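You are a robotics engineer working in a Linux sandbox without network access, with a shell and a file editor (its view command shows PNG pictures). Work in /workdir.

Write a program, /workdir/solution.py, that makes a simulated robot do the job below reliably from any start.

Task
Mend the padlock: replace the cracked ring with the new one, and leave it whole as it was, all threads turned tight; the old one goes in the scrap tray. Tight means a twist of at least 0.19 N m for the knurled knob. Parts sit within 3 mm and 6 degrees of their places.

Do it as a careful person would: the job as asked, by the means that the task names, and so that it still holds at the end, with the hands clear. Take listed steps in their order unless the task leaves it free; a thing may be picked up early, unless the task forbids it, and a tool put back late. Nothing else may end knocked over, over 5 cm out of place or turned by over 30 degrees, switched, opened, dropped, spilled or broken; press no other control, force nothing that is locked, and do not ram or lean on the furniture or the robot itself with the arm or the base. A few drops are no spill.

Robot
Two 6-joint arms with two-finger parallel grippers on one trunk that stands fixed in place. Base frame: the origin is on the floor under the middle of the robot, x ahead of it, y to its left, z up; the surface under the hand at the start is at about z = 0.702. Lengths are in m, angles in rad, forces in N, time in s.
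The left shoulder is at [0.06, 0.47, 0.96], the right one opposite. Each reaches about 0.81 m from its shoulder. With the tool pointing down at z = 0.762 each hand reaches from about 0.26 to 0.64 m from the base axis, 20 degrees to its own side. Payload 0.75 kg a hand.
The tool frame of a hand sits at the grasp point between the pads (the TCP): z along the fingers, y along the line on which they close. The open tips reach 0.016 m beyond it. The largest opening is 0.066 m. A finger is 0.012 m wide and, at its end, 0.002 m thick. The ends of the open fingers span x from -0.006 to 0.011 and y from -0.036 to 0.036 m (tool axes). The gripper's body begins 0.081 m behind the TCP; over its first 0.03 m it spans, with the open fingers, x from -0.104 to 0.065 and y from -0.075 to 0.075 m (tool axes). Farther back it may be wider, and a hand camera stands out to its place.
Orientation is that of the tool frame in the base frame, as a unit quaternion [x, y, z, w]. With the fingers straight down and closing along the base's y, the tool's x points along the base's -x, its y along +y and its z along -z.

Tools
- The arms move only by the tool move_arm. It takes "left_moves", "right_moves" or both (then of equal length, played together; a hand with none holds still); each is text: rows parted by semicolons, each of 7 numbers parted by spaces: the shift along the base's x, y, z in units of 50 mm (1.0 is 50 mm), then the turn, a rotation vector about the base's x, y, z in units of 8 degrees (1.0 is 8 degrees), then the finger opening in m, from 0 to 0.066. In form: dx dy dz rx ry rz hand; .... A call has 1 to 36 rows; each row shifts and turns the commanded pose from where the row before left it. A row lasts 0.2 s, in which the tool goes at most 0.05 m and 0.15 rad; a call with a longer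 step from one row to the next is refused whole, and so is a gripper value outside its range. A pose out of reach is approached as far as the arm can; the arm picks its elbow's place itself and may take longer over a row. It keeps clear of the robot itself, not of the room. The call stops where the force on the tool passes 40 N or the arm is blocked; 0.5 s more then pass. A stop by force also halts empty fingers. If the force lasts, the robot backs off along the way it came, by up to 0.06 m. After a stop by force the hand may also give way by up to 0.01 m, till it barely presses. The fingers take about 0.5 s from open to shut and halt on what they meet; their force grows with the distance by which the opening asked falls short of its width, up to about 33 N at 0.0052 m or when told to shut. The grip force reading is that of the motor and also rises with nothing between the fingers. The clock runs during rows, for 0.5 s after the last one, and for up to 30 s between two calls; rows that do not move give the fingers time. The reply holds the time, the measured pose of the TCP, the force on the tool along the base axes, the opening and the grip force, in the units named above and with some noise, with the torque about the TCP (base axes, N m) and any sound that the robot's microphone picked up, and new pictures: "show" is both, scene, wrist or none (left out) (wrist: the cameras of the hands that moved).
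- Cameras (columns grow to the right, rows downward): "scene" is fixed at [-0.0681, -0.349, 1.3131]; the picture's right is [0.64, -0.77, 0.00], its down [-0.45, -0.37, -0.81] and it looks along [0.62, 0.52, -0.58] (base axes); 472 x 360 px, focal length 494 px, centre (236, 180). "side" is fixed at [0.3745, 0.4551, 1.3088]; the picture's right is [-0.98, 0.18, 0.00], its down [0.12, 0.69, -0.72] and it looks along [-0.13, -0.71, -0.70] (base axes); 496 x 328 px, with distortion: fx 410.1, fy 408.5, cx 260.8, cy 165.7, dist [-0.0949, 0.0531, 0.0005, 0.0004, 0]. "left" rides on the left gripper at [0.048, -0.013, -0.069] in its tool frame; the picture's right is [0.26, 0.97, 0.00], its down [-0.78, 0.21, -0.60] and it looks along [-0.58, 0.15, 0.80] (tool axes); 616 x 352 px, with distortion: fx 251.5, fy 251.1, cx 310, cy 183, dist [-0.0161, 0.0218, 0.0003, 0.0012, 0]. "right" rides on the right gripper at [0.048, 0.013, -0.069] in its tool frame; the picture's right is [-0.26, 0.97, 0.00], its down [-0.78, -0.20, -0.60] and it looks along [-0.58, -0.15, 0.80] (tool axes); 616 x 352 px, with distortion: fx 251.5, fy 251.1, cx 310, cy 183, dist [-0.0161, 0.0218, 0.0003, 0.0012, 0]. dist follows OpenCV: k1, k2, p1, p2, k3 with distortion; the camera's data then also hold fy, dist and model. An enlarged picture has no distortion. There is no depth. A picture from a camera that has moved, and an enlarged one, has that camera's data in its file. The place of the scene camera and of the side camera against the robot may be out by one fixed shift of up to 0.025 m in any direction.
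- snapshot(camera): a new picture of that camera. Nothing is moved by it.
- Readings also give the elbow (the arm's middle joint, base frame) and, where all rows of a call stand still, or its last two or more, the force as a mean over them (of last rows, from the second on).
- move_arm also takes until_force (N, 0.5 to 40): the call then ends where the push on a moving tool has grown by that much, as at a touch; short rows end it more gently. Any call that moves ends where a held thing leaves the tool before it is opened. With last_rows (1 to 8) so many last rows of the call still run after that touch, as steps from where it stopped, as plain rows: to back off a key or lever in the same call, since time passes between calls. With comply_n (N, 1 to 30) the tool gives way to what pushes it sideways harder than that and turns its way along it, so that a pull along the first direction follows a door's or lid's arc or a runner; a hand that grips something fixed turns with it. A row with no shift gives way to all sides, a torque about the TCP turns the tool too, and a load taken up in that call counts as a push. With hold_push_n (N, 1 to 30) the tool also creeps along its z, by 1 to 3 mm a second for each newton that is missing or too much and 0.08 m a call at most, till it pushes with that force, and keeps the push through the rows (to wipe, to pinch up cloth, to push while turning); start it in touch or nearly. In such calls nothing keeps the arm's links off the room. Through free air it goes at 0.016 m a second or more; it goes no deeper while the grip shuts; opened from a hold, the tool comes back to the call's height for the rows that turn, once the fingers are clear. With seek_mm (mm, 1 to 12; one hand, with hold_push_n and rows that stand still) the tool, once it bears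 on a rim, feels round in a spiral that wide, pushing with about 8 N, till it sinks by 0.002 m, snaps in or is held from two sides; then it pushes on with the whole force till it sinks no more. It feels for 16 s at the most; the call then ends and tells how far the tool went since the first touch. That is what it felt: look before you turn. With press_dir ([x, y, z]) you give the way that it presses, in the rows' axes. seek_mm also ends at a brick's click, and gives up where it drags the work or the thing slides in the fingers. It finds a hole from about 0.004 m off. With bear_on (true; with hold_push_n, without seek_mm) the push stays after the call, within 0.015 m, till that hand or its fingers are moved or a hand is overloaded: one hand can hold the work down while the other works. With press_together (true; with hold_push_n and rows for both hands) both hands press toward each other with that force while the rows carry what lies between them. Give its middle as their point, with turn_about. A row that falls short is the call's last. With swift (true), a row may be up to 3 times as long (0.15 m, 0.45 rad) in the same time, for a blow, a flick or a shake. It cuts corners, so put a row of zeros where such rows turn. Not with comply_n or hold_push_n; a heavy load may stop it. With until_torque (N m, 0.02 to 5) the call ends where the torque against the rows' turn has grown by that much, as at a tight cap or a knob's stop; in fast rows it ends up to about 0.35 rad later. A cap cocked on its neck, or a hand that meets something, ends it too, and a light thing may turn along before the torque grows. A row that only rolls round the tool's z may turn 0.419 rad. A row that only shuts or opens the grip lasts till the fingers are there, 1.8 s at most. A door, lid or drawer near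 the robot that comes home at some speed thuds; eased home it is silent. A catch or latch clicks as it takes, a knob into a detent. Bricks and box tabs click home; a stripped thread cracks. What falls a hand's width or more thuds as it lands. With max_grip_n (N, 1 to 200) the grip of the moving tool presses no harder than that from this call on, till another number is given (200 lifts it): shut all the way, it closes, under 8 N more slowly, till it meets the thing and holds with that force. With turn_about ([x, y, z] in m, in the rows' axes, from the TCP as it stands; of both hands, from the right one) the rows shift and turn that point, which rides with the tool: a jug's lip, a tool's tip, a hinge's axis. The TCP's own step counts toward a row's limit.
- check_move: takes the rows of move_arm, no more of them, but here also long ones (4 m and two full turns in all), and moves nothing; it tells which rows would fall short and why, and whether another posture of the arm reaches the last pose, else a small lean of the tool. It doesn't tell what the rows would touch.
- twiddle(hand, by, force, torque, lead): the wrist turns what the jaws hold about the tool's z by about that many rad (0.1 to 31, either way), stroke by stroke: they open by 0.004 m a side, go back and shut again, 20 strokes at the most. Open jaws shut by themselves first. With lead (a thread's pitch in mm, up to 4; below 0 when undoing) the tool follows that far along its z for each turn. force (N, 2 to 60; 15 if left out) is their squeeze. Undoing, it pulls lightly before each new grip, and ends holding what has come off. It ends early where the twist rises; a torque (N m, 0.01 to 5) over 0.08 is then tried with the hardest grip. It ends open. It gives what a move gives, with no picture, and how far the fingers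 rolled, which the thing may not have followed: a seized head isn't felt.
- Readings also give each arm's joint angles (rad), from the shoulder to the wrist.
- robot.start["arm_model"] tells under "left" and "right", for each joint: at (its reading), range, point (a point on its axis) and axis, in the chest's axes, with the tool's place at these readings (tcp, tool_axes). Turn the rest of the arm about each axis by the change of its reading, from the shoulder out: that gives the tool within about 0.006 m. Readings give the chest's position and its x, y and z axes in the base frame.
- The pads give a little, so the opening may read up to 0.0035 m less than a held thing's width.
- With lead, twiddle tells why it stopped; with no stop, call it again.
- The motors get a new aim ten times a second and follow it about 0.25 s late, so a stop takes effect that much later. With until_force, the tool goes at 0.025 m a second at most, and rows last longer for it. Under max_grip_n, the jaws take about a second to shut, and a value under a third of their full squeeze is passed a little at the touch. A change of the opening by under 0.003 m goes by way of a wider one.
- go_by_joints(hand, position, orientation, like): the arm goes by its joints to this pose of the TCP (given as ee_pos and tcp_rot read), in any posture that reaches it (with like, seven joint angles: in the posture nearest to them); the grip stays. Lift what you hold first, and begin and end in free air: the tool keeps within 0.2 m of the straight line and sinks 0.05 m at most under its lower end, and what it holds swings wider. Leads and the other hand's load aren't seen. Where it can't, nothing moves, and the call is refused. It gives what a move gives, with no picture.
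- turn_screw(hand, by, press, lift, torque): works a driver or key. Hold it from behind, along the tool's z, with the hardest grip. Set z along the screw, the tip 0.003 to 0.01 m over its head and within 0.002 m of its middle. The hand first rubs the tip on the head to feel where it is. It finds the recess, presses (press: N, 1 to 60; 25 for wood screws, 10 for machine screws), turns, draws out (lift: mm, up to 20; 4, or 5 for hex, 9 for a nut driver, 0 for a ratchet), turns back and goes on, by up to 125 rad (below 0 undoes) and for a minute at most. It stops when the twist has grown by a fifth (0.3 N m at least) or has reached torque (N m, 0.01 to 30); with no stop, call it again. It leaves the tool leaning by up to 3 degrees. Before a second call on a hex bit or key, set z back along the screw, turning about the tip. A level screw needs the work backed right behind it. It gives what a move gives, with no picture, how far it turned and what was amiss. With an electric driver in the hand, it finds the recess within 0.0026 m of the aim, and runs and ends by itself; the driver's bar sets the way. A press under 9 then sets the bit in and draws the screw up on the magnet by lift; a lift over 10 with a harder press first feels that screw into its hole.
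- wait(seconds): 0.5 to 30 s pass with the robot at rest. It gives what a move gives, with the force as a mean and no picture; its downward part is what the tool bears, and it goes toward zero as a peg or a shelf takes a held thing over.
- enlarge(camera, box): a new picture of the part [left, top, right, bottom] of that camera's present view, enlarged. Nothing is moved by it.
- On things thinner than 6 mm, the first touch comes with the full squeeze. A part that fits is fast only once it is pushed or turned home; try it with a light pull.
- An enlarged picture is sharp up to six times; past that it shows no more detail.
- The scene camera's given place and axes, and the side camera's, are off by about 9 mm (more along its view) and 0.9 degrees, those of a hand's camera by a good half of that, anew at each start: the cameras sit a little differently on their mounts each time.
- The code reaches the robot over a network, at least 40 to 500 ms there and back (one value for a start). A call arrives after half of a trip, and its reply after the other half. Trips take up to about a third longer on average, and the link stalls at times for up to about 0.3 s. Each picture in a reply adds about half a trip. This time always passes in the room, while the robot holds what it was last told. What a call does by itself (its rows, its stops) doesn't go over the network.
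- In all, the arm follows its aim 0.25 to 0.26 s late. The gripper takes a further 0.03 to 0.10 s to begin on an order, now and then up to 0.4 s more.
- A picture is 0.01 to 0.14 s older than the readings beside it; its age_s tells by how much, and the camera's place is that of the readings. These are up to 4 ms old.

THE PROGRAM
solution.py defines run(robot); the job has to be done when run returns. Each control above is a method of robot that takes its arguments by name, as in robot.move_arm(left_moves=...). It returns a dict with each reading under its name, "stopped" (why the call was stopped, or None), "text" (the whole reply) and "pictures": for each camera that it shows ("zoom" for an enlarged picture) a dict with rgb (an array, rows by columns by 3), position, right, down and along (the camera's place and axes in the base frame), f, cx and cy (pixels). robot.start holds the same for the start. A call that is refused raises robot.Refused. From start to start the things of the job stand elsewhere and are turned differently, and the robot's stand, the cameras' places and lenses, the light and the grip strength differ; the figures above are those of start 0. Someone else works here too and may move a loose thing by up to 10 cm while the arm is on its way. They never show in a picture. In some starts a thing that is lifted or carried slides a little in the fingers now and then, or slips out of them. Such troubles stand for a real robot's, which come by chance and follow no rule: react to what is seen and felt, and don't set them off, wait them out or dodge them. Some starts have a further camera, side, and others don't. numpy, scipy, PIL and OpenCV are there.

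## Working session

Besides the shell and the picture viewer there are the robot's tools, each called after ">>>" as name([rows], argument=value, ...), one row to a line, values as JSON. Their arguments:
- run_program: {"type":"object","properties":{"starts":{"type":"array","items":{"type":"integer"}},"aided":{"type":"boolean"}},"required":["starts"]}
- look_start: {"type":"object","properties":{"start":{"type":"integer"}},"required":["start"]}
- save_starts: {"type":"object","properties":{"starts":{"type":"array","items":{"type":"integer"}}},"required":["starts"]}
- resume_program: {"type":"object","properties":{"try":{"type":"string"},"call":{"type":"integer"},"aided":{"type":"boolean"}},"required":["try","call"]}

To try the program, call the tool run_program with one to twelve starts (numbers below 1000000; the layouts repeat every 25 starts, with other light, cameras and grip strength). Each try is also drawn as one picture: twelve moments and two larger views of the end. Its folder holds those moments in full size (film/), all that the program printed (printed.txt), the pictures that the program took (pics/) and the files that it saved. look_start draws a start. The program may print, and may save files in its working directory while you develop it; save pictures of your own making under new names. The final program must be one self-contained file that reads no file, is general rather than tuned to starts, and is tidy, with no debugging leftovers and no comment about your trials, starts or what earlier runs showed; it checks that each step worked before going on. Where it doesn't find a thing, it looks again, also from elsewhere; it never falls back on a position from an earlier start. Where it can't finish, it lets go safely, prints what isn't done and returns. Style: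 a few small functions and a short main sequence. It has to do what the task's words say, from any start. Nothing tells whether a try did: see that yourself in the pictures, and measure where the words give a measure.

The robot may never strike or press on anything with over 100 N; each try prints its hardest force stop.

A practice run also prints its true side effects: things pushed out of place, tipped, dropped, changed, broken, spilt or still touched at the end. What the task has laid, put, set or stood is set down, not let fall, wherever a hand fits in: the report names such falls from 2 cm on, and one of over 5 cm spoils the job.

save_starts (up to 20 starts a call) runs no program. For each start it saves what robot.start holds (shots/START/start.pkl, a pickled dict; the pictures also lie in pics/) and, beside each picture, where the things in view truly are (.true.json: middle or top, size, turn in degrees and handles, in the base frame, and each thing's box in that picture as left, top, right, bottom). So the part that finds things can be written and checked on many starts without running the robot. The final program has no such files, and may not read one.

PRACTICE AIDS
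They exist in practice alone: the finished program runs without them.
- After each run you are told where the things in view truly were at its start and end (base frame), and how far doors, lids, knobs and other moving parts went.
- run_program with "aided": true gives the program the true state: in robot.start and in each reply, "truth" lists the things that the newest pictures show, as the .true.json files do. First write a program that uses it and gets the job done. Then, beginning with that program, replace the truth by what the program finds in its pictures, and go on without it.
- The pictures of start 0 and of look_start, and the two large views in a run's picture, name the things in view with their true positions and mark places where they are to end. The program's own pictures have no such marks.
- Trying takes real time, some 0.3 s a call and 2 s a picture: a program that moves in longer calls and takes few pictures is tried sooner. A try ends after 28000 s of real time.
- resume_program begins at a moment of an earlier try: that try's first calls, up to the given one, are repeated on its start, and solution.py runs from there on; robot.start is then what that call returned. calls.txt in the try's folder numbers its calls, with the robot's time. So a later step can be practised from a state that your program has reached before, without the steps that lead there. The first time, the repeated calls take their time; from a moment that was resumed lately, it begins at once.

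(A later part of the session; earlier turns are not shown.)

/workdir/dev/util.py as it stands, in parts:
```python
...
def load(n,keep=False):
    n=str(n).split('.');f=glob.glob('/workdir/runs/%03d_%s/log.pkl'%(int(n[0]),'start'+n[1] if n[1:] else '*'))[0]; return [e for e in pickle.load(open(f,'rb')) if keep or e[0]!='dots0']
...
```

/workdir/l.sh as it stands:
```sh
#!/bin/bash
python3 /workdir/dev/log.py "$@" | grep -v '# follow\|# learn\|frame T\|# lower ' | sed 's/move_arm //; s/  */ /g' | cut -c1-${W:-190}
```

```bash
cd /workdir && python3 dev/moves.py 22.8 | grep -v match | head -120 | cut -c1-220
```

```text
0 # survey 
16   inspect scrap tray 0.78 [ 22.4 -96.    8.7] tilt 2
19   inspect new ring 0.98 [-66.1 133.    6.2] tilt 180
19 # set_aside knob
21   inspect knob 0.83 [-0.5 -0.2 80.7] tilt 0
25 knurled knob [  0  -1  80 -68   0]
26 knurled knob [   0    0   81 -152    0]
31   inspect knob 0.91 [-0.7 -0.5 81.9] tilt 0
35 knurled knob [   0   -1   81 -130    0]
36 knurled knob [  0  -1  82 146   0]
41   inspect knob 0.89 [-0.9 -0.5 82.7] tilt 0
47 knurled knob [  0  -1  82 169   0]
48 knurled knob [ 0  0 83 84  0]
53   inspect knob 0.87 [-1.  -0.6 83.8] tilt 0
57 knurled knob [ -1  -1  83 106   0]
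58 knurled knob [ 0  0 84 21  0]
63   inspect knob 0.85 [-1.1 -0.7 84.8] tilt 0
67 knurled knob [ 0  0 84 44  0]
68 knurled knob [  0  -1  85 -41   0]
73   inspect knob 0.83 [-1.2 -0.6 85.7] tilt 0
77 knurled knob [  0  -1  85 -19   0]
78 knurled knob [  -1    0   86 -104    0]
85   inspect knob 0.89 [-1.1 -0.6 86.8] tilt 0
89 knurled knob [ -1  -1  86 -82   0]
90 knurled knob [  -1   -1   87 -168    0]
97   inspect knob 0.83 [-1.2 -0.8 88.1] tilt 0
101 knurled knob [  -1   -1   87 -145    0]
102 knurled knob [ -1  -1  89 129   0]
103 knurled knob [  0   0  92 129   0]
104 knurled knob [ -1  -1  96 129   0]
105 knurled knob [ -2  -1 127 129   0]
106   inspect knob 0.89 [ -2.3  -0.9 127.9] tilt 1
107 knurled knob [ -49 -129   51   26    0]
108 knurled knob [ -49 -129   35   26    1]
109 knurled knob [ -51 -131   21   26    0]
110 knurled knob [ -50 -130   18   26    1]
111 knurled knob [ -51 -131   12   26    0]
115   inspect knob 0.82 [ -49.8 -129.8   11.1] tilt 1
115 # set_aside knob
115 # set_aside end plate
118   inspect end plate 0.94 [19.4 -0.  66.4] tilt 3
124 end plate [ 18   0  68 -89   0]
125 end plate [ 18   0  71 -89   0]
126 end plate [ 17  -2 102 -89   1]
128   inspect end plate 0.94 [ 17.4  -1.6 103.1] tilt 1
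129 end plate [-49 -38  56  49  14]
130 end plate [-58 -48  48   1   6]
131 end plate [-59 -50  34   1   6]
133 end plate [-61 -49  18   0   6]
134 end plate [-62 -50  14   1   6]
135 end plate [-61 -49  11   0   6]
136 end plate [-60 -49   8   0   6]
137 end plate [-60 -49   4   0   0]
140   inspect end plate 0.91 [-59.9 -49.4   4.1] tilt 0
140 # set_aside end plate
140 # scrap cracked ring
143   inspect cracked ring 0.83 [ 0.2  0.2 54. ] tilt 1
152 cracked ring [ -1   0  58 -89   0]
154 cracked ring [ -2  -1  89 -89   1]
156   inspect cracked ring 0.90 [-1.7 -1.1 89.6] tilt 1
157 cracked ring [ 22 -96  49 -86   1]
159   inspect scrap tray 0.81 [ 22.8 -96.   11.2] tilt 1
160 cracked ring [ 21 -96  34 -86   1]
161 cracked ring [ 22 -97  20 -85   1]
163 cracked ring [ 23 -96  14 -85   1]
164 cracked ring [ 22 -96  10 -85   1]
168   inspect cracked ring 0.87 [ 23.  -95.6   9.8] tilt 0
168 # scrap cracked ring
168 # fit_on new ring
171   inspect new ring 0.98 [-66.4 133.4   6.4] tilt 0
176 new ring [-65 131  11  93   0]
177 new ring [-66 131  40  93   0]
179   inspect new ring 0.71 [-66.7 130.4  41.8] tilt 1
180 new ring [-59  19  44  20   1]
181 new ring [-60  20  29  20   0]
182 new ring [-60  19  14  20   0]
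183 new ring [-60  19  10  20   0]
184 new ring [-60  19   6  20   1]
189   inspect new ring 0.97 [-58.9  20.3   6.2] tilt 0
189 # fit_on new ring
192   inspect new ring 0.96 [-59.2  20.3   6.4] tilt 0
199 new ring [-60  20  11  20   0]
200 new ring [-62  17  13  20   1]
201 new ring [-62  17  45  20   1]
203   inspect new ring 0.86 [-62.3  17.5  45.9] tilt 1
204 new ring [  0   2 103 -90   0]
206   inspect new ring 0.92 [ -0.4   2.  104.5] tilt 0
207 new ring [  2   1  98 -90   1]
208 new ring [ -2  -1  89 -90   1]
211 new ring [  0   0  92 -90   1]
213 new ring [  0   0  82 -90   1]
215 new ring [  0   1  77 -90   1]
216 new ring [  0   1  71 -90   1]
217 new ring [  0   0  66 -90   1]
219 new ring [ -1   1  69 -90   2]
220 new ring [  0   2  74 -90   2]
221 new ring [ -1   0  68 -90   2]
222 new ring [ -1   0  65 -90   2]
223 new ring [ -1   0  62 -90   2]
224 new ring [  0   0  59 -90   2]
226 new ring [  0   0  54 -90   0]
229   inspect new ring 0.89 [-0.2  0.3 54.9] tilt 0
229 # fit_on new ring
229 # fit_on end plate
232   inspect end plate 0.96 [-59.7 -48.9   4.9] tilt 2
238 end plate [-60 -50   9   0   0]
239 end plate [-60 -50  15   0   0]
240 end plate [-60 -50  50   0   0]
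242   inspect end plate 0.89 [-59.8 -49.6  50.7] tilt 1
243 end plate [   8   -8   99 -139    6]
244 end plate [ 18  -1 101 -90   1]
246   inspect end plate 0.89 [ 18.8  -0.6 102.4] tilt 0
247 end plate [ 18   0  91 -90   1]
251 end plate [ 18  -1  83 -90   1]
252 end plate [ 18   0  80 -90   1]
253 end plate [ 19   1  77 -90   1]
254 end plate [ 19   1  74 -90   1]
255 end plate [ 18   0  68 -90   1]
256 end plate [ 18   1  65 -90   1]
260   inspect end plate 0.93 [18.9  0.7 65.3] tilt 2
```

```bash
cd /workdir && python3 dev/moves.py 22.8 260 420| grep -v match | cut -c1-250 | head -90
```

```text
260   inspect end plate 0.93 [18.9  0.7 65.3] tilt 2
260 # fit_on end plate
260 # screw_on knob
262   inspect knob 0.82 [ -49.8 -129.8   11.5] tilt 0
268 knurled knob [ -49 -129   16   26    0]
269 knurled knob [ -49 -129   20   26    1]
270 knurled knob [ -49 -128   53   26    1]
271   inspect knob 0.89 [ -48.8 -128.    53.7] tilt 1
272 knurled knob [  0   0 104 126   1]
273   inspect knob 0.88 [ -0.8  -0.4 104.5] tilt 1
274 knurled knob [ -1   0  90 127   1]
275 knurled knob [  0   1  98 127   1]
276 knurled knob [ -1   0  90 126   2]
280 knurled knob [  1   1  94 126   1]
281 knurled knob [ -1   0  88 126   1]
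283 knurled knob [  -1    1   86 -172    0]
284 letter ring0 [  0   1  30 -91   1]; letter ring1 [  1   1  42 -91   1]; letter ring2 [  1   1  54 -91   1]; new ring [  1   2  66 -91   1]; end plate [ 20   2  77 -91   1]; knurled knob [   1    2   99 -172    1]; padlock frame [ 19   1  52 -91  
285 letter ring0 [  1   2  27 -91   1]; letter ring1 [  1   2  39 -91   1]; letter ring2 [  1   2  51 -91   1]; new ring [  2   2  63 -91   1]; end plate [ 20   3  74 -91   1]; knurled knob [   2    3   96 -173    1]; padlock frame [ 20   2  48 -91  
287 letter ring0 [ -1 -11  25 -95  72]; letter ring1 [ -2 -23  27 -97  72]; letter ring2 [ -2 -35  31 -97  72]; new ring [ -3 -46  34 -71  72]; end plate [ 16 -64  40 -98  71]; knurled knob [ -4 -77  45 180  73]; padlock frame [ 17 -33  30 -99  73]
288 # screw_on knob
291   inspect knob 0.33 [-1.6 -4.  90.5] tilt 0
291 # the knob is not where it should be
291 # screw_on knob
297   inspect knob 0.62 [ 4.1 -0.1 94.7] tilt 69
315   inspect knob 0.49 [27.1 45.  13.4] tilt 5
317   inspect knob 0.18 [-74.1 136.4  17. ] tilt 101
323   inspect knob 0.44 [ 17.6 -74.4  22. ] tilt 92
324 letter ring0 [  0  -5  22 -98  71]; letter ring1 [   0  -16   26 -105   71]; letter ring2 [  0 -28  30 -97  71]; new ring [  0 -39  34 -71  71]; end plate [ 20 -54  40 -93  61]; knurled knob [   1  -69   45 -177   71]; padlock frame [ 19 -25  30 
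325   inspect knob 0.60 [ 48.5 -53.   13. ] tilt 89
341   inspect knob 0.51 [ 87.9 -70.1  17.3] tilt 119
342 letter ring0 [  -4   -6   22 -116   73]; letter ring1 [  -7  -17   26 -126   73]; letter ring2 [ -10  -28   29 -117   73]; new ring [-14 -39  33 -87  73]; end plate [   0  -60   40 -100   65]; knurled knob [-22 -68  43 165  73]; padlock frame [  
343   inspect knob 0.62 [  -7.7 -100.2   23.6] tilt 104
345   inspect knob 0.56 [  15.  -127.    17.6] tilt 105
347   inspect knob 0.51 [  52.3 -107.8   28.5] tilt 171
347 # the knob is not to be found
347 # screw_on knob
359   inspect knob 0.54 [-64.7 131.8  13.3] tilt 84
361   inspect knob 0.54 [  6.3 -87.4  23. ] tilt 84
363   inspect knob 0.74 [ 43.  -30.7  24.8] tilt 98
365   inspect knob 0.61 [ 41.1 -29.4  25.9] tilt 94
365 # the knob is not where it should be
365 # screw_on knob
366 end plate [  -1  -60   40 -109   64]
369 end plate [  -1  -59   40 -106   64]
371   inspect knob 0.62 [ 42.  -30.6  23.3] tilt 91
383   inspect knob 0.49 [21.6 45.6 15.3] tilt 173
385   inspect knob 0.20 [-74.4 142.   20.9] tilt 86
391   inspect knob 0.56 [ 21.5 -66.8  25. ] tilt 111
392 letter ring0 [  -3   -2   22 -114   71]; letter ring1 [  -6  -13   26 -125   71]; letter ring2 [  -9  -24   30 -116   71]; new ring [-12 -35  34 -88  71]; end plate [   2  -54   40 -104   61]; knurled knob [-20 -65  45 166  71]; padlock frame [  
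393   inspect knob 0.52 [ 41.  -30.5  23. ] tilt 101
394 end plate [   2  -54   40 -100   62]
405   inspect knob 0.47 [-14.3  24.5  51.2] tilt 90
411   inspect knob 0.50 [-228.1 -250.8    5.5] tilt 78
413   inspect knob 0.54 [  42.9 -107.7   16.6] tilt 100
415   inspect knob 0.51 [-199.8 -252.1    3.2] tilt 76
415 # the knob is not to be found
415 # screw_on knob
```

```bash
cd /workdir && ./l.sh 22.8 280 289 -m; cat > dev/pulls.py <<'E'
import sys;sys.path.insert(0,'/workdir/dev')
from util import *
import glob,os
for d in sorted(sum([glob.glob('/workdir/runs/%03d_*'%int(r)) for r in sys.argv[1:]],[])):
    L=pickle.load(open(d+'/log.pkl','rb'));c=0;out=[];last=None;prev=[];cur=None
    for n,k,r in L[1:]:
        if n not in('note','dots','dots0'):
            c+=1
            if n=='move_arm':
                h='left' if 'left_moves' in k else 'right';prev.append(-r[h+'_force'][2]);tr={t['name']:t for t in r.get('truth') or []}
        if n=='note' and r['text']=='STEP': cur=k['thing'][:1]
        if n=='note' and r['text']=='pull':
            fz=tr.get('padlock frame',{}).get('centre',[0,0,np.nan])[2]*1000-751
            if last!=c-1: out.append('\n   %d %s f0=%.1f'%(c,cur,prev[-2]))
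            out.append('[%.1fmm %.1fN fr%.0f]'%(k['step'][2]*1000,k['pull'],fz));last=c
    s=' '.join(out).split('\n')
    print(os.path.basename(d));print('\n'.join(l for l in s if ' k ' in l))
E
python3 dev/pulls.py 19 22
```

```text
280 373.3 r [0.4757, -0.0492, 0.8118] F [5.0, 5.4, -1.2] M [-0.04, 0.03, 0.01] g 0.0257 33.3 j3 0.50 j6 -2.58 
280 # settle miss=[-0.7 -0.5 0. ][ 0.6 -0.9 0.1]
281 374.3 r [0.4745, -0.05, 0.8057] F [-0.3, 0.0, -0.1] M [0.02, -0.06, -0.03] g 0.0257 33.2 j3 0.52 j6 -2.58 
282 375.2 r [0.4744, -0.0501, 0.8048] F [-2.8, -2.4, 1.3] M [0.08, -0.07, 0.01] g 0.0257 32.9 j3 0.52 j6 -2.58 
282 # lowered miss=[0.6 0.3 0.9][ 0.7 -1.2 0.1]
283 378.6 r [0.4757, -0.0501, 0.8038] F [-4.3, -4.9, 0.8] M [-0.02, -0.16, 0.06] g 0.0256 33.2 j3 0.50 j6 2.61 
283 # started T=[-0.8 0.7 86. ] yaw -103.0 tilt 1.5
284 379.6 r [0.4771, -0.0488, 0.8159] F [-4.6, -4.4, -4.8] M [0.02, 0.07, -0.02] g 0.0256 32.6 j3 0.43 j6 2.62 
284 # pull step=[ 1.4 1.2 12.1][ 0.1 -0.1 -0.2] pull=4.8
285 380.7 r [0.478, -0.0479, 0.8128] F [-2.7, -4.1, 6.4] M [-0.08, 0.1, 0.06] g 0.0255 32.7 j3 0.47 j6 2.62 
286 381.7 r [0.4783, -0.0473, 0.8131] F [-5.8, -4.5, -2.8] M [-0.02, 0.06, 0.0] g 0.0255 33.0 j3 0.42 j6 2.62 
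287 382.6 r [0.4807, -0.0445, 0.8193] F [-2.57, -2.58, -0.51] M [0.01, 0.07, 0.0] g 0.0405 0.1 j3 0.36 j6 2.62 
288 384.2 r [0.4812, -0.0444, 0.8502] F [2.9, 2.3, -0.5] M [0.0, 0.02, 0.01] g 0.0405 0.0 j3 0.32 j6 2.62 
288 # STEP step=screw_on thing=knob
289 392.0 r [0.476, -0.0478, 0.8358] F [1.0, 0.2, -0.5] M [0.01, -0.01, -0.02] g 0.0405 0.0 j3 0.53 j6 -1.28 
019_start0
   30 k f0=-3.0 [0.6mm 6.8N fr1] 
   35 k f0=-1.3 [-0.0mm 4.0N fr0] [0.1mm 8.3N fr1] 
   43 k f0=0.6 [1.5mm 1.1N fr1] [6.0mm 1.9N fr0] 
   179 k f0=0.4 [3.7mm 1.8N fr0] [7.2mm 2.8N fr0] 
   190 k f0=-1.9 [-0.3mm 6.1N fr0]
019_start11
   35 k f0=-0.7 [1.1mm 7.7N fr1] 
   41 k f0=-0.5 [0.1mm 6.5N fr1] 
   47 k f0=0.8 [1.1mm 1.9N fr0] [7.0mm 1.4N fr0] 
   242 k f0=0.9 [1.3mm 2.5N fr0] [4.3mm 2.1N fr0] 
   254 k f0=-2.8 [0.8mm 5.9N fr1]
019_start13
   40 k f0=-2.7 [-0.0mm 7.6N fr0] 
   45 k f0=-1.1 [1.6mm 2.4N fr0] [6.7mm 1.3N fr0] 
   201 k f0=-3.8 [3.7mm 2.6N fr0] [7.8mm 2.3N fr0] 
   213 k f0=-3.5 [0.4mm 6.1N fr0]
019_start18

019_start19
   34 k f0=-0.0 [0.2mm 5.3N fr1] 
   39 k f0=-0.4 [2.5mm 1.0N fr0] [6.2mm 2.6N fr0] 
019_start22

019_start23
   33 k f0=-0.2 [0.4mm 5.5N fr1] 
   39 k f0=-0.6 [-0.1mm 3.4N fr1] [1.7mm 6.8N fr2] 
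   46 k f0=0.5 [1.7mm 2.2N fr0] [4.8mm 2.5N fr0] 
019_start3
   32 k f0=-1.3 [0.3mm 7.3N fr1] 
   37 k f0=-2.9 [-0.0mm 7.6N fr1] 
   43 k f0=-0.3 [2.4mm 2.2N fr0] [8.7mm 1.8N fr0] 
   239 k f0=-1.2 [4.0mm 2.9N fr0] [8.0mm 2.4N fr0] 
   255 k f0=-6.6 [-0.0mm 8.0N fr1]
019_start4
   35 k f0=-2.4 [0.2mm 6.4N fr0] 
   41 k f0=-2.0 [3.3mm 1.8N fr0] [6.7mm 1.3N fr0] 
   161 k f0=0.3 [4.3mm 2.5N fr0] [7.5mm 2.1N fr0] 
   173 k f0=-6.3 [2.3mm 6.6N fr3]
019_start6
   43 k f0=0.2 [0.6mm 4.4N fr1] [0.9mm 8.1N fr2] 
   50 k f0=0.7 [5.1mm 1.1N fr0] [6.8mm 2.0N fr0] 
   177 k f0=-2.2 [3.1mm 2.0N fr0] [4.3mm 1.8N fr0] 
   191 k f0=-5.9 [0.5mm 8.5N fr1]
019_start7
   35 k f0=1.3 [0.7mm 7.9N fr1] 
   40 k f0=-0.6 [4.4mm 2.8N fr0] [7.7mm 2.8N fr0] 
   161 k f0=-1.3 [4.6mm 2.8N fr0] [7.7mm 3.3N fr0] 
   171 k f0=-2.8 [0.3mm 8.9N fr1]
019_start8
   38 k f0=3.1 [3.0mm 8.5N fr4] 
   44 k f0=-3.9 [2.9mm 6.6N fr3] 
   50 k f0=-0.4 [0.8mm 2.2N fr0] [8.6mm 1.5N fr0] 
022_start11
   198 k f0=-0.0 [0.7mm 3.3N fr1] [1.3mm 7.5N fr2] 
   211 k f0=-1.3 [0.4mm 8.0N fr1] 
   222 k f0=0.9 [5.3mm 2.8N fr0] [9.4mm 1.4N fr0] 
022_start18
   82 k f0=2.6 [1.9mm 7.2N fr2] 
   94 k f0=-2.9 [0.7mm 4.7N fr1] 
   113 k f0=-1.3 [1.3mm 2.5N fr0] [5.4mm 2.4N fr0] 
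   269 k f0=-0.7 [3.8mm 1.9N fr0] [7.1mm 2.0N fr0] 
   279 k f0=-3.7 [1.1mm 1.0N fr0] [7.9mm 1.9N fr0] 
   395 k f0=-1.5 [0.7mm 3.1N fr0] [5.9mm 3.2N fr0] 
   423 k f0=-1.4 [4.6mm 2.0N fr0] [8.1mm 2.7N fr0] 
   441 k f0=-1.7 [1.1mm 1.4N fr0] [4.0mm 2.8N fr0] 
   459 k f0=-0.0 [3.1mm 2.4N fr0] [8.2mm 3.0N fr0]
022_start19
   75 k f0=-0.6 [0.3mm 7.4N fr1] 
   87 k f0=3.3 [0.6mm 7.2N fr1] 
   100 k f0=-1.4 [4.2mm 0.9N fr0] [7.1mm 2.0N fr0] 
   238 k f0=0.8 [4.0mm 1.6N fr0] [7.5mm 2.4N fr0] 
   252 k f0=-1.5 [0.3mm 7.8N fr1]
022_start22
   97 k f0=-0.8 [0.1mm 6.8N fr1] 
   112 k f0=-0.6 [0.4mm 7.5N fr1] 
   124 k f0=0.3 [3.0mm 2.2N fr0] [8.9mm 2.8N fr0] 
022_start23
   87 k f0=-1.0 [4.3mm 7.2N fr5] 
   102 k f0=-3.9 [4.6mm 5.3N fr5] 
   113 k f0=-0.2 [2.2mm 2.3N fr0] [7.2mm 2.1N fr0] 
022_start3
   74 k f0=0.6 [0.6mm 6.4N fr1] 
   85 k f0=-3.2 [-0.0mm 7.9N fr1] 
   98 k f0=0.3 [3.9mm 2.8N fr0] [7.8mm 2.3N fr0] 
   334 k f0=-1.1 [5.8mm 2.3N fr0] [9.4mm 2.9N fr0] 
   344 k f0=-2.9 [-0.0mm 7.6N fr0]
022_start6
   84 k f0=0.1 [0.0mm 2.4N fr0] [0.2mm 4.3N fr1] 
022_start8
   79 k f0=3.4 [0.4mm 7.3N fr1] 
   91 k f0=0.2 [0.1mm 7.2N fr1] 
   103 k f0=-0.0 [3.6mm 2.0N fr0] [7.9mm 1.1N fr0] 
   268 k f0=-0.2 [5.1mm 2.4N fr0] [9.1mm 3.8N fr0] 
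   284 k f0=-0.8 [12.1mm 4.8N fr13]
```

```bash
cd /workdir && python3 dev/moves.py 22.6 0 100| grep -v match | cut -c1-200 | tail -22; ./l.sh 22.6 78 88 -m; echo; python3 dev/moves.py 22.22 120 500| grep -v match | grep "#\|inspect knob\|knurled" | cut -c1-120 | head -70
```

```text
58 knurled knob [  0   0  83 103   0]; cracked ring [  0   1  54 -90   0]
59 knurled knob [ 0 -1 84 18  0]
64   inspect knob 0.86 [-1.7  1.1 84.6] tilt 0
69 knurled knob [ 0  0 84 40  0]
70 knurled knob [  0   0  85 -46   0]
75   inspect knob 0.89 [-1.6  1.  85.7] tilt 0
82 knurled knob [  0   0  85 -24   0]
83 letter ring0 [  0   1  18 -90   0]; letter ring1 [  0   1  30 -90   0]; letter ring2 [  0   1  42 -90   0]; knurled knob [   0    0   86 -110    0]
85 padlock frame [ 18   1  40 -90   2]
86 letter ring0 [ -5   5  34 -91   2]; letter ring1 [ -5   5  46 -91   2]; letter ring2 [ -5   5  58 -91   2]; end plate [ 15   6  81 -91   2]; knurled knob [  -4    6  102 -111    2]; cracked ring [ 
87   inspect knob 0.91 [ -6.3   6.7 103.6] tilt 2
88 letter ring0 [  22   68   25 -166   23]; letter ring1 [  24   72   36 -166   23]; letter ring2 [  27   76   47 -166   23]; end plate [  37   67   73 -167   24]; knurled knob [ 35  91  87 177  23]; 
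89 letter ring0 [   5   83   23 -127   66]; letter ring1 [  12   92   28 -126   66]; letter ring2 [  19  100   33 -126   66]; end plate [  47  104   43 -131   66]; knurled knob [ 45 130  52 164  66]; 
90 letter ring0 [  -5   84   22 -127   72]; letter ring1 [   3   93   26 -126   72]; letter ring2 [  11  101   30 -126   72]; end plate [  39  105   37 -132   72]; knurled knob [ 38 132  44 159  72]; 
93 letter ring1 [   0   92   26 -124   73]; letter ring2 [   8  101   30 -124   73]; end plate [  36  105   36 -130   73]; padlock frame [  20   86   29 -130   73]; scrap tray [-71  81  11  91   0]
94 letter ring0 [  -8   85   22 -127   73]; end plate [  36  106   35 -133   73]
95 letter ring0 [  -8   84   22 -127   73]; letter ring1 [   0   93   26 -126   73]; letter ring2 [   8  101   29 -126   73]; end plate [  37  104   35 -133   73]; knurled knob [ 37 131  42 156  73]; 
96 letter ring0 [  -7   87   20 -124   81]; letter ring1 [   1   95   22 -122   81]; letter ring2 [  10  104   24 -122   81]; end plate [  38  107   27 -135   81]; knurled knob [ 40 135  31 147  81]; 
97 letter ring0 [  -7   87   20 -121   83]; letter ring1 [   2   95   21 -119   83]; letter ring2 [  10  104   22 -119   83]; knurled knob [ 40 135  28 144  83]; cracked ring [  18  112   24 -117   83
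98 letter ring0 [  -9   87   18 -101   87]; letter ring1 [  -1   96   19 -100   87]; letter ring2 [  7 104  19 -99  87]; end plate [  36  108   20 -137   87]; knurled knob [ 38 136  22 139  87]; crack
99 letter ring0 [ -9  87  18 -60  90]; letter ring1 [  0  96  18 -59  90]; letter ring2 [  8 105  18 -59  90]; end plate [ 37 108  18 -99  90]; knurled knob [ 39 136  19 136  89]; cracked ring [ 16 11
100 letter ring0 [ -9  88  17 -40  90]; letter ring1 [  0  96  17 -44  90]; letter ring2 [  8 105  17 -45  90]; end plate [  38  108   18 -135   87]; cracked ring [ 17 113  17 -45  90]; padlock frame 
78 138.2 l [0.5195, 0.0986, 0.8013] F [3.4, -2.1, 0.0] M [0.05, 0.02, 0.02] g 0.0408 0.1 j3 0.64 j6 -2.58 
78 # settle miss=[0. 0. 3.3][ 0.1 -0.1 0.5]
79 139.3 l [0.518, 0.0996, 0.802] F [2.0, -1.9, -0.9] M [-0.01, 0.0, -0.01] g 0.0408 0.1 j3 0.64 j6 -2.58 
79 # settle miss=[ 1.6 -0.9 2.6][-0.2 -0.5 0.3]
80 140.3 l [0.5186, 0.0989, 0.8044] F [-1.2, 0.4, -1.8] M [-0.06, 0.03, -0.01] g 0.0408 0.0 j3 0.64 j6 -2.57 
80 # settle miss=[ 0.9 -0.2 0. ][-0. -0.3 0.1]
81 141.4 l [0.5201, 0.0981, 0.8063] F [3.89, -2.6, -0.28] M [-0.04, 0.08, -0.01] g 0.0257 32.7 j3 0.64 j6 -2.57 
81 # closed miss=[-0.6 0.5 -1.7][ 0.3 0.2 -0.1] opening=0.0257
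82 143.3 l [0.5196, 0.0984, 0.8065] F [-2.3, 3.0, 0.4] M [-0.2, -0.12, -0.07] g 0.0257 32.8 j3 0.64 j6 -2.18 
82 # loosen twist=-0.05519 step=[-0.5 0.3 0.2][-0. 0.2 22.5]
83 146.6 l [0.5201, 0.0992, 0.8077] F [-1.9, 0.2, -0.1] M [-0.08, -0.09, -0.07] g 0.0254 32.7 j3 0.65 j6 2.61 
84 147.6 l [0.52, 0.0993, 0.8077] F [5.7, -5.2, -2.4] M [-0.06, -0.13, 0.06] g 0.0254 32.8 j3 0.65 j6 2.61 
84 # pull step=[-0.1 0.1 0. ][0. 0. 0.2] pull=2.4
85 148.7 l [0.5196, 0.1009, 0.8079] F [2.1, -0.7, -4.3] M [-0.08, -0.21, 0.05] g 0.0257 32.7 j3 0.65 j6 2.61 
85 # pull step=[-0.6 1.7 0.2][0.4 0.2 0. ] pull=4.3
86 150.8 l [0.5148, 0.105, 0.8239] F [0.5, -1.3, -7.3] M [-0.02, 0.03, 0.03] g 0.0254 33.0 j3 0.60 j6 2.61 
86 # lifted pull=7.3
87 # inspect thing=knob step=[-0.4 0.3 0.1][-3.8 -1.1 -0.2] share=0.906 T=[ -6.3 6.7 103.6] yaw -0.1 tilt 2.1
87 # held step=[-0.2 -0. 2.1][ -0.3 -0.2 109.4]
88 154.4 l [0.5558, 0.1926, 0.7988] F [4.4, -6.9, 10.6] M [-0.51, 0.06, 0.16] g 0.0232 32.4 j3 1.02 j6 1.28 
88 # set down T=[ 30. 120. 11.] yaw -64.4 tilt 0.3 tool=[ 30.4 120.4 22.1] yaw -135.0 tilt 180.0
88 # settle miss=[ -5.1 25.6 -45.6][2.8 3. 1.2]

122 knurled knob [   0   -1   87 -152    0]
123 knurled knob [  0  -1  88 122   1]
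124 knurled knob [ -1  -3  91 122   1]
125 knurled knob [ -1  -2  96 122   1]
126 knurled knob [ -1  -3 128 122   1]
127   inspect knob 0.73 [ -1.9  -3.2 128.7] tilt 1
128 knurled knob [  2 -75  49  14   0]
129 knurled knob [  3 -78  34  13   0]
131 knurled knob [  2 -80  16  13   1]
132 knurled knob [  1 -80  11  13   1]
136   inspect knob 0.86 [  1.7 -79.9  12.1] tilt 0
136 # set_aside knob
136 # set_aside end plate
160 # set_aside end plate
160 # scrap cracked ring
189 # scrap cracked ring
189 # fit_on new ring
251 # the new ring does not go over the spindle
251 # fit_on new ring
278 # fit_on new ring
278 # fit_on end plate
283 knurled knob [  60 -103   11   19    0]
308 # fit_on end plate
308 # screw_on knob
310   inspect knob 0.06 [  7.7 -76.   11.8] tilt 8
310 # the knob is not where it should be
310 # screw_on knob
316   inspect knob 0.22 [  5.6 -76.2  11.4] tilt 94
328   inspect knob 0.09 [51.6 98.5 15.8] tilt 176
334   inspect knob 0.53 [  56.2 -103.5   17.7] tilt 90
336   inspect knob 0.73 [-106.5   29.2   30.8] tilt 117
338   inspect knob 0.75 [-110.    23.3   37.2] tilt 104
342 # the fingers did not meet the knob squarely
342 # screw_on knob
348   inspect knob 0.71 [-110.3   21.6   39.3] tilt 103
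353 # the fingers did not meet the knob squarely
353 # screw_on knob
359   inspect knob 0.72 [-110.6   22.2   38.9] tilt 102
363 # the fingers did not meet the knob squarely
363 # screw_on knob
369   inspect knob 0.76 [-111.1   21.3   39.4] tilt 101
372 # the fingers did not meet the knob squarely
372 # screw_on knob
378   inspect knob 0.54 [-112.3   21.3   36.1] tilt 81
378 # the knob is not where it should be
378 # screw_on knob
384   inspect knob 0.74 [-108.4   21.1   31.4] tilt 113
386   inspect knob 0.72 [-105.1   22.9   34.4] tilt 99
388   inspect knob 0.71 [-103.7   27.2   36.8] tilt 106
392 # the fingers did not meet the knob squarely
392 # screw_on knob
398   inspect knob 0.76 [-104.3   24.8   38.2] tilt 107
401 # the fingers did not meet the knob squarely
401 # screw_on knob
407   inspect knob 0.67 [-103.3   26.4   37.8] tilt 107
410 # the fingers did not meet the knob squarely
410 # screw_on knob
416   inspect knob 0.64 [-103.    21.5   36.1] tilt 123
416 # the knob is not where it should be
416 # withdraw 
```

```bash
cd /workdir && cat dev/grab.py dev/c1.py; python3 dev/moves.py 22.23 100 300 | cut -c1-160 | grep -v "^[0-9]* knurled" | head -80
```

```text
# replay a run and pickle every locate() problem: grab.py RUN.START ...
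import sys;sys.path.insert(0,'/workdir/dev')
from util import *
from off import Replay,Halt
for name in sys.argv[1:]:
    n,s=name.split('.');src=open('/workdir/runs/%03d_start%s/solution.py'%(int(n),s)).read()
    G={'__name__':'x'};exec(src,G);L=load(name);R=Replay(L);R.resumed=False;out=[];G['print']=lambda *a:0
    loc=G['locate'];SH=G['_SHAPES']();init=G['Bench'].__init__
    def i2(b,r): init(b,r);G['B']=b
    G['Bench'].__init__=i2
    def l2(pic,shape,tries,*a):
        res=loc(pic,shape,tries,*a);tr={t['name']:t for t in R.calls[R.c-1][2].get('truth') or []}
        out.append(dict(c=R.c,pic=dict(pic.__dict__,rgb=pic.rgb.astype('f2'),bodies=[(SH.index(s),P,m) for s,P,m in pic.bodies]),shape=SH.index(shape),tries=tries,res=res,truth=tr,tool=G['B'].arm.tool,held=bool(G['B'].load)));return res
    G['locate']=l2
    try: G['_run'](R)
    except (Halt,Exception) as e: print(name,repr(e))
    pickle.dump(out,open('/workdir/dev/loc/%s.pkl'%name,'wb'))
import sys;sys.path.insert(0,'/workdir/dev')
from show import *
T=[]
for a in sys.argv[1:]:
    if a[0]=='-': continue
    n,cs=a.split(':');P=pics(load(n))
    T+=[label(p[2],n+':'+str(p[0])) for p in P if str(p[0]) in cs.split(',')]
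tile(T,2 if len(T)<5 else 3,sc=1.5 if len(T)<5 else 1)
102 letter ring0 [  0   1  23 -90   1]; letter ring1 [  0   1  35 -90   1]; letter ring2 [  1   1  47 -90   1]; end plate [ 20   1  69 -90   1]; knurled knob [ 
103 letter ring0 [  1   0  18 -90   0]; letter ring1 [  1   0  30 -90   0]; letter ring2 [  1   0  42 -90   0]; end plate [ 20   1  65 -90   0]; knurled knob [ 
108   inspect knob 0.91 [-0.6 -0.6 88.3] tilt 0
116   inspect knob 0.85 [ -1.4  -1.8 120.9] tilt 1
126   inspect knob 0.81 [-61.1  -9.8  11.1] tilt 0
126 # set_aside knob
126 # set_aside end plate
129   inspect end plate 0.94 [18.8 -0.4 65.6] tilt 1
136 letter ring0 [  1   3  22 -90  13]; letter ring1 [  1   6  33 -90  13]; letter ring2 [  1   8  45 -91  13]; end plate [ 20  13  67 -90  13]; cracked ring [ 
136 # stopped in row 4 (right hand): the held thing left the tool; the commanded pose is now the measured one
136 # set_aside end plate
143   inspect end plate 0.53 [17.   7.4 83. ] tilt 99
149   match brass 0.47 [53.4 26.7  4. ] tilt 0
152   inspect end plate 0.43 [45.7 18.  44.3] tilt 100
152   match brass 0.28 [-71.3 111.3   4. ] tilt 0
155   inspect end plate 0.37 [-71.6 106.   31. ] tilt 14
155   match brass 0.28 [-144.7   44.5    4. ] tilt 0
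158   inspect end plate 0.22 [-144.5   53.9   21. ] tilt 111
158   match brass 0.27 [-53.4   4.5   4. ] tilt 0
161   inspect end plate 0.42 [-50.3  -1.4  43.9] tilt 88
171   match brass 0.38 [57.9 31.2  4. ] tilt 0
174   inspect end plate 0.48 [50.5 26.2 26. ] tilt 87
174   match brass 0.29 [  0.  -37.9   4. ] tilt 0
177   inspect end plate 0.62 [  0.6 -33.7  29.4] tilt 72
177   match brass 0.27 [-49.  133.6   4. ] tilt 0
180   inspect end plate 0.39 [-50.5 139.7  37.4] tilt 95
180   match brass 0.25 [-133.6  -57.9    4. ] tilt 0
183   inspect end plate 0.08 [-140.8  -57.5   17.5] tilt 90
183 # the end plate is not to be found
183 # set_aside end plate
197   match brass 0.46 [53.4 24.5  4. ] tilt 0
200   inspect end plate 0.49 [50.9 21.3 22.4] tilt 157
200   match brass 0.29 [-55.7   6.7   4. ] tilt 0
203   inspect end plate 0.35 [-53.2  13.5  40.5] tilt 75
203   match brass 0.28 [-71.3 111.3   4. ] tilt 0
206   inspect end plate 0.35 [-69.2 104.8  28.4] tilt 171
206   match brass 0.27 [-162.5   28.9    4. ] tilt 0
209   inspect end plate 0.18 [-163.1   33.2   -3.3] tilt 7
219   match brass 0.39 [57.9 31.2  4. ] tilt 0
222   inspect end plate 0.47 [63.8 35.7 30.1] tilt 98
222   match brass 0.29 [  0.  -37.9   4. ] tilt 0
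225   inspect end plate 0.59 [  4.9 -32.8  32. ] tilt 108
225   match brass 0.26 [-49.  133.6   4. ] tilt 0
228   inspect end plate 0.38 [-43.5 134.1  41.3] tilt 90
228   match brass 0.25 [-53.4   2.2   4. ] tilt 0
231   inspect end plate 0.46 [-57.9   8.8  48.2] tilt 86
231 # the end plate is not to be found
231 # set_aside end plate
245   match brass 0.48 [53.4 24.5  4. ] tilt 0
248   inspect end plate 0.44 [53.7 21.4 23.9] tilt 13
248   match brass 0.28 [-71.3 111.3   4. ] tilt 0
251   inspect end plate 0.39 [-76.7 109.   46.2] tilt 82
251   match brass 0.26 [-53.4   2.2   4. ] tilt 0
254   inspect end plate 0.39 [-46.8   0.1  47.4] tilt 89
254   match brass 0.24 [-167.    28.9    4. ] tilt 0
257   inspect end plate 0.23 [-169.7   36.    -2.9] tilt 9
267   match brass 0.39 [24.5 35.6  4. ] tilt 0
270   inspect end plate 0.72 [20.2 36.2 32.4] tilt 96
270 # scrap cracked ring
277   inspect cracked ring 0.30 [-4.6  6.  53.8] tilt 0
277 # the cracked ring is not where it should be
277 # scrap cracked ring
284   inspect cracked ring 0.43 [-3.7  1.3 69.8] tilt 88
290   match blue 0.36 [-52.5 -11.1   4. ] tilt 0
293   inspect cracked ring 0.34 [-58.4  -8.   18.8] tilt 12
293   match blue 0.33 [93.8 50.9  4. ] tilt 0
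300   inspect cracked ring 0.66 [106.3  47.4   5.1] tilt 96
```

```bash
cd /workdir && ./l.sh 22.23 129 143 -m; T="end plate" W=250 ./l.sh 22.23 133 143 -t | tail -30; python3 dev/c1.py 22.23:142,143,270 22.22:334
```

```text
129 # inspect thing=end plate step=[-0.2 -0.4 0.6][ 0.4 -0.4 0.8] share=0.9444 T=[18.8 -0.4 65.6] yaw 0.8 tilt 0.5
129 # pick T=[19.7 -0.6 64. ] yaw 0.8 tilt 0.0 tool=[20.5 -0.6 79.7] yaw -179.2 tilt 170.0
129 # settle miss=[ 2.2 -0.7 -28.6][-0.2 -0. 0.8]
130 222.5 r [0.4459, -0.002, 0.803] F [-1.3, -0.1, 0.4] M [-0.02, 0.02, -0.05] g 0.0494 0.0 j3 0.64 j6 0.99 
130 # settle miss=[ 0.6 -1.1 -0. ][-0.1 -0. 0.1]
130 # settle miss=[ 0.6 -1.1 -12.6][-0.1 -0. 0.1]
131 223.7 r [0.4464, -0.0013, 0.7932] F [1.0, 0.3, 0.3] M [-0.03, 0.03, 0.03] g 0.0494 0.1 j3 0.64 j6 0.99 
131 # settle miss=[ 0.1 -1.8 -2.8][-0.1 0.1 -0.1]
132 224.7 r [0.4461, -0.0026, 0.7899] F [1.1, 0.9, 0.4] M [-0.05, 0.04, 0.05] g 0.0494 0.1 j3 0.65 j6 0.99 
132 # settle miss=[ 0.3 -0.5 0. ][0. 0.1 0. ]
133 226.2 r [0.4462, -0.0028, 0.7897] F [-0.55, -0.29, 3.28] M [-0.04, 0.19, 0.02] g 0.0356 33.3 j3 0.64 j6 1.00 
133 # closed miss=[ 0.3 -0.3 0.8][0.3 0.1 0.2] opening=0.0356
134 227.2 r [0.4472, -0.0019, 0.7976] F [0.8, 2.1, -1.5] M [0.0, 0.02, -0.02] g 0.0367 0.5 j3 0.64 j6 1.00 
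134 # pull step=[1. 0.9 7.9][ 0.3 -0.3 -0.1] pull=1.5
135 228.2 r [0.4467, -0.0025, 0.7982] F [1.4, 3.1, -1.3] M [0.02, 0.03, -0.04] g 0.0351 32.6 j3 0.64 j6 1.00 
135 # pull step=[0.5 0.3 8.5][ 0.2 -0.2 -0.1] pull=1.3
136 229.4 r [0.4493, -0.0015, 0.8119] F [1.9, 2.4, -0.2] M [-0.03, 0.04, 0.01] g 0.0 23.0 j3 0.64 j6 1.00 stopped in row 4 (right hand): the held thing left the tool; the commanded pose is n
136 # TROUBLE why=stopped in row 4 (right hand): the held thing left the tool; the commanded pose is now the measured one
136 # STEP step=set_aside thing=end plate
137 230.7 r [0.4489, -0.0017, 0.8093] F [1.31, 2.06, 0.17] M [0.01, 0.01, -0.02] g 0.0059 0.0 j3 0.65 j6 1.00 
138 231.7 r [0.447, -0.0047, 0.8199] F [3.2, 4.4, -0.4] M [0.02, -0.05, -0.01] g 0.0059 0.1 j3 0.65 j6 0.99 
139 232.8 r [0.4441, -0.0084, 0.8288] F [2.3, 3.2, -0.8] M [-0.01, -0.02, -0.06] g 0.0059 0.0 j3 0.67 j6 0.98 
140 go_by_joints 233.7 r [0.444, -0.0083, 0.8304] F [-0.2, 0.4, 0.1] M [-0.04, 0.01, -0.03] g 0.0059 0.0 j3 0.67 j6 0.98 
141 236.4 r [0.4282, -0.0205, 0.8735] F [2.6, 3.6, -0.2] M [-0.01, -0.04, -0.04] g 0.0659 0.0 j3 0.95 j6 0.15 
143 # inspect thing=end plate step=[-6. 6.3 19. ][-99.6 -4.6 -17.4] share=0.5338 T=[17. 7.4 83. ] yaw -7.0 tilt 99.1
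133 # closed miss=[ 0.3 -0.3 0.8][0.3 0.1 0.2] opening=0.0356
134 # pull step=[1. 0.9 7.9][ 0.3 -0.3 -0.1] pull=1.5
135 # pull step=[0.5 0.3 8.5][ 0.2 -0.2 -0.1] pull=1.3
136 229.4 r [0.4493, -0.0015, 0.8119] F [1.9, 2.4, -0.2] M [-0.03, 0.04, 0.01] g 0.0 23.0 j3 0.64 j6 1.00 stopped in row 4 (right hand): the held thing left the tool; the commanded pose is now the measured one ['stopped in row 4 (right hand): the hel
136 # TROUBLE why=stopped in row 4 (right hand): the held thing left the tool; the commanded pose is now the measured one
136 # STEP step=set_aside thing=end plate
142 T plate [0.444, 0.012, 0.779] -90.0/13
143 T plate [0.444, 0.012, 0.779] -90.0/13
143 # inspect thing=end plate step=[-6. 6.3 19. ][-99.6 -4.6 -17.4] share=0.5338 T=[17. 7.4 83. ] yaw -7.0 tilt 99.1
```

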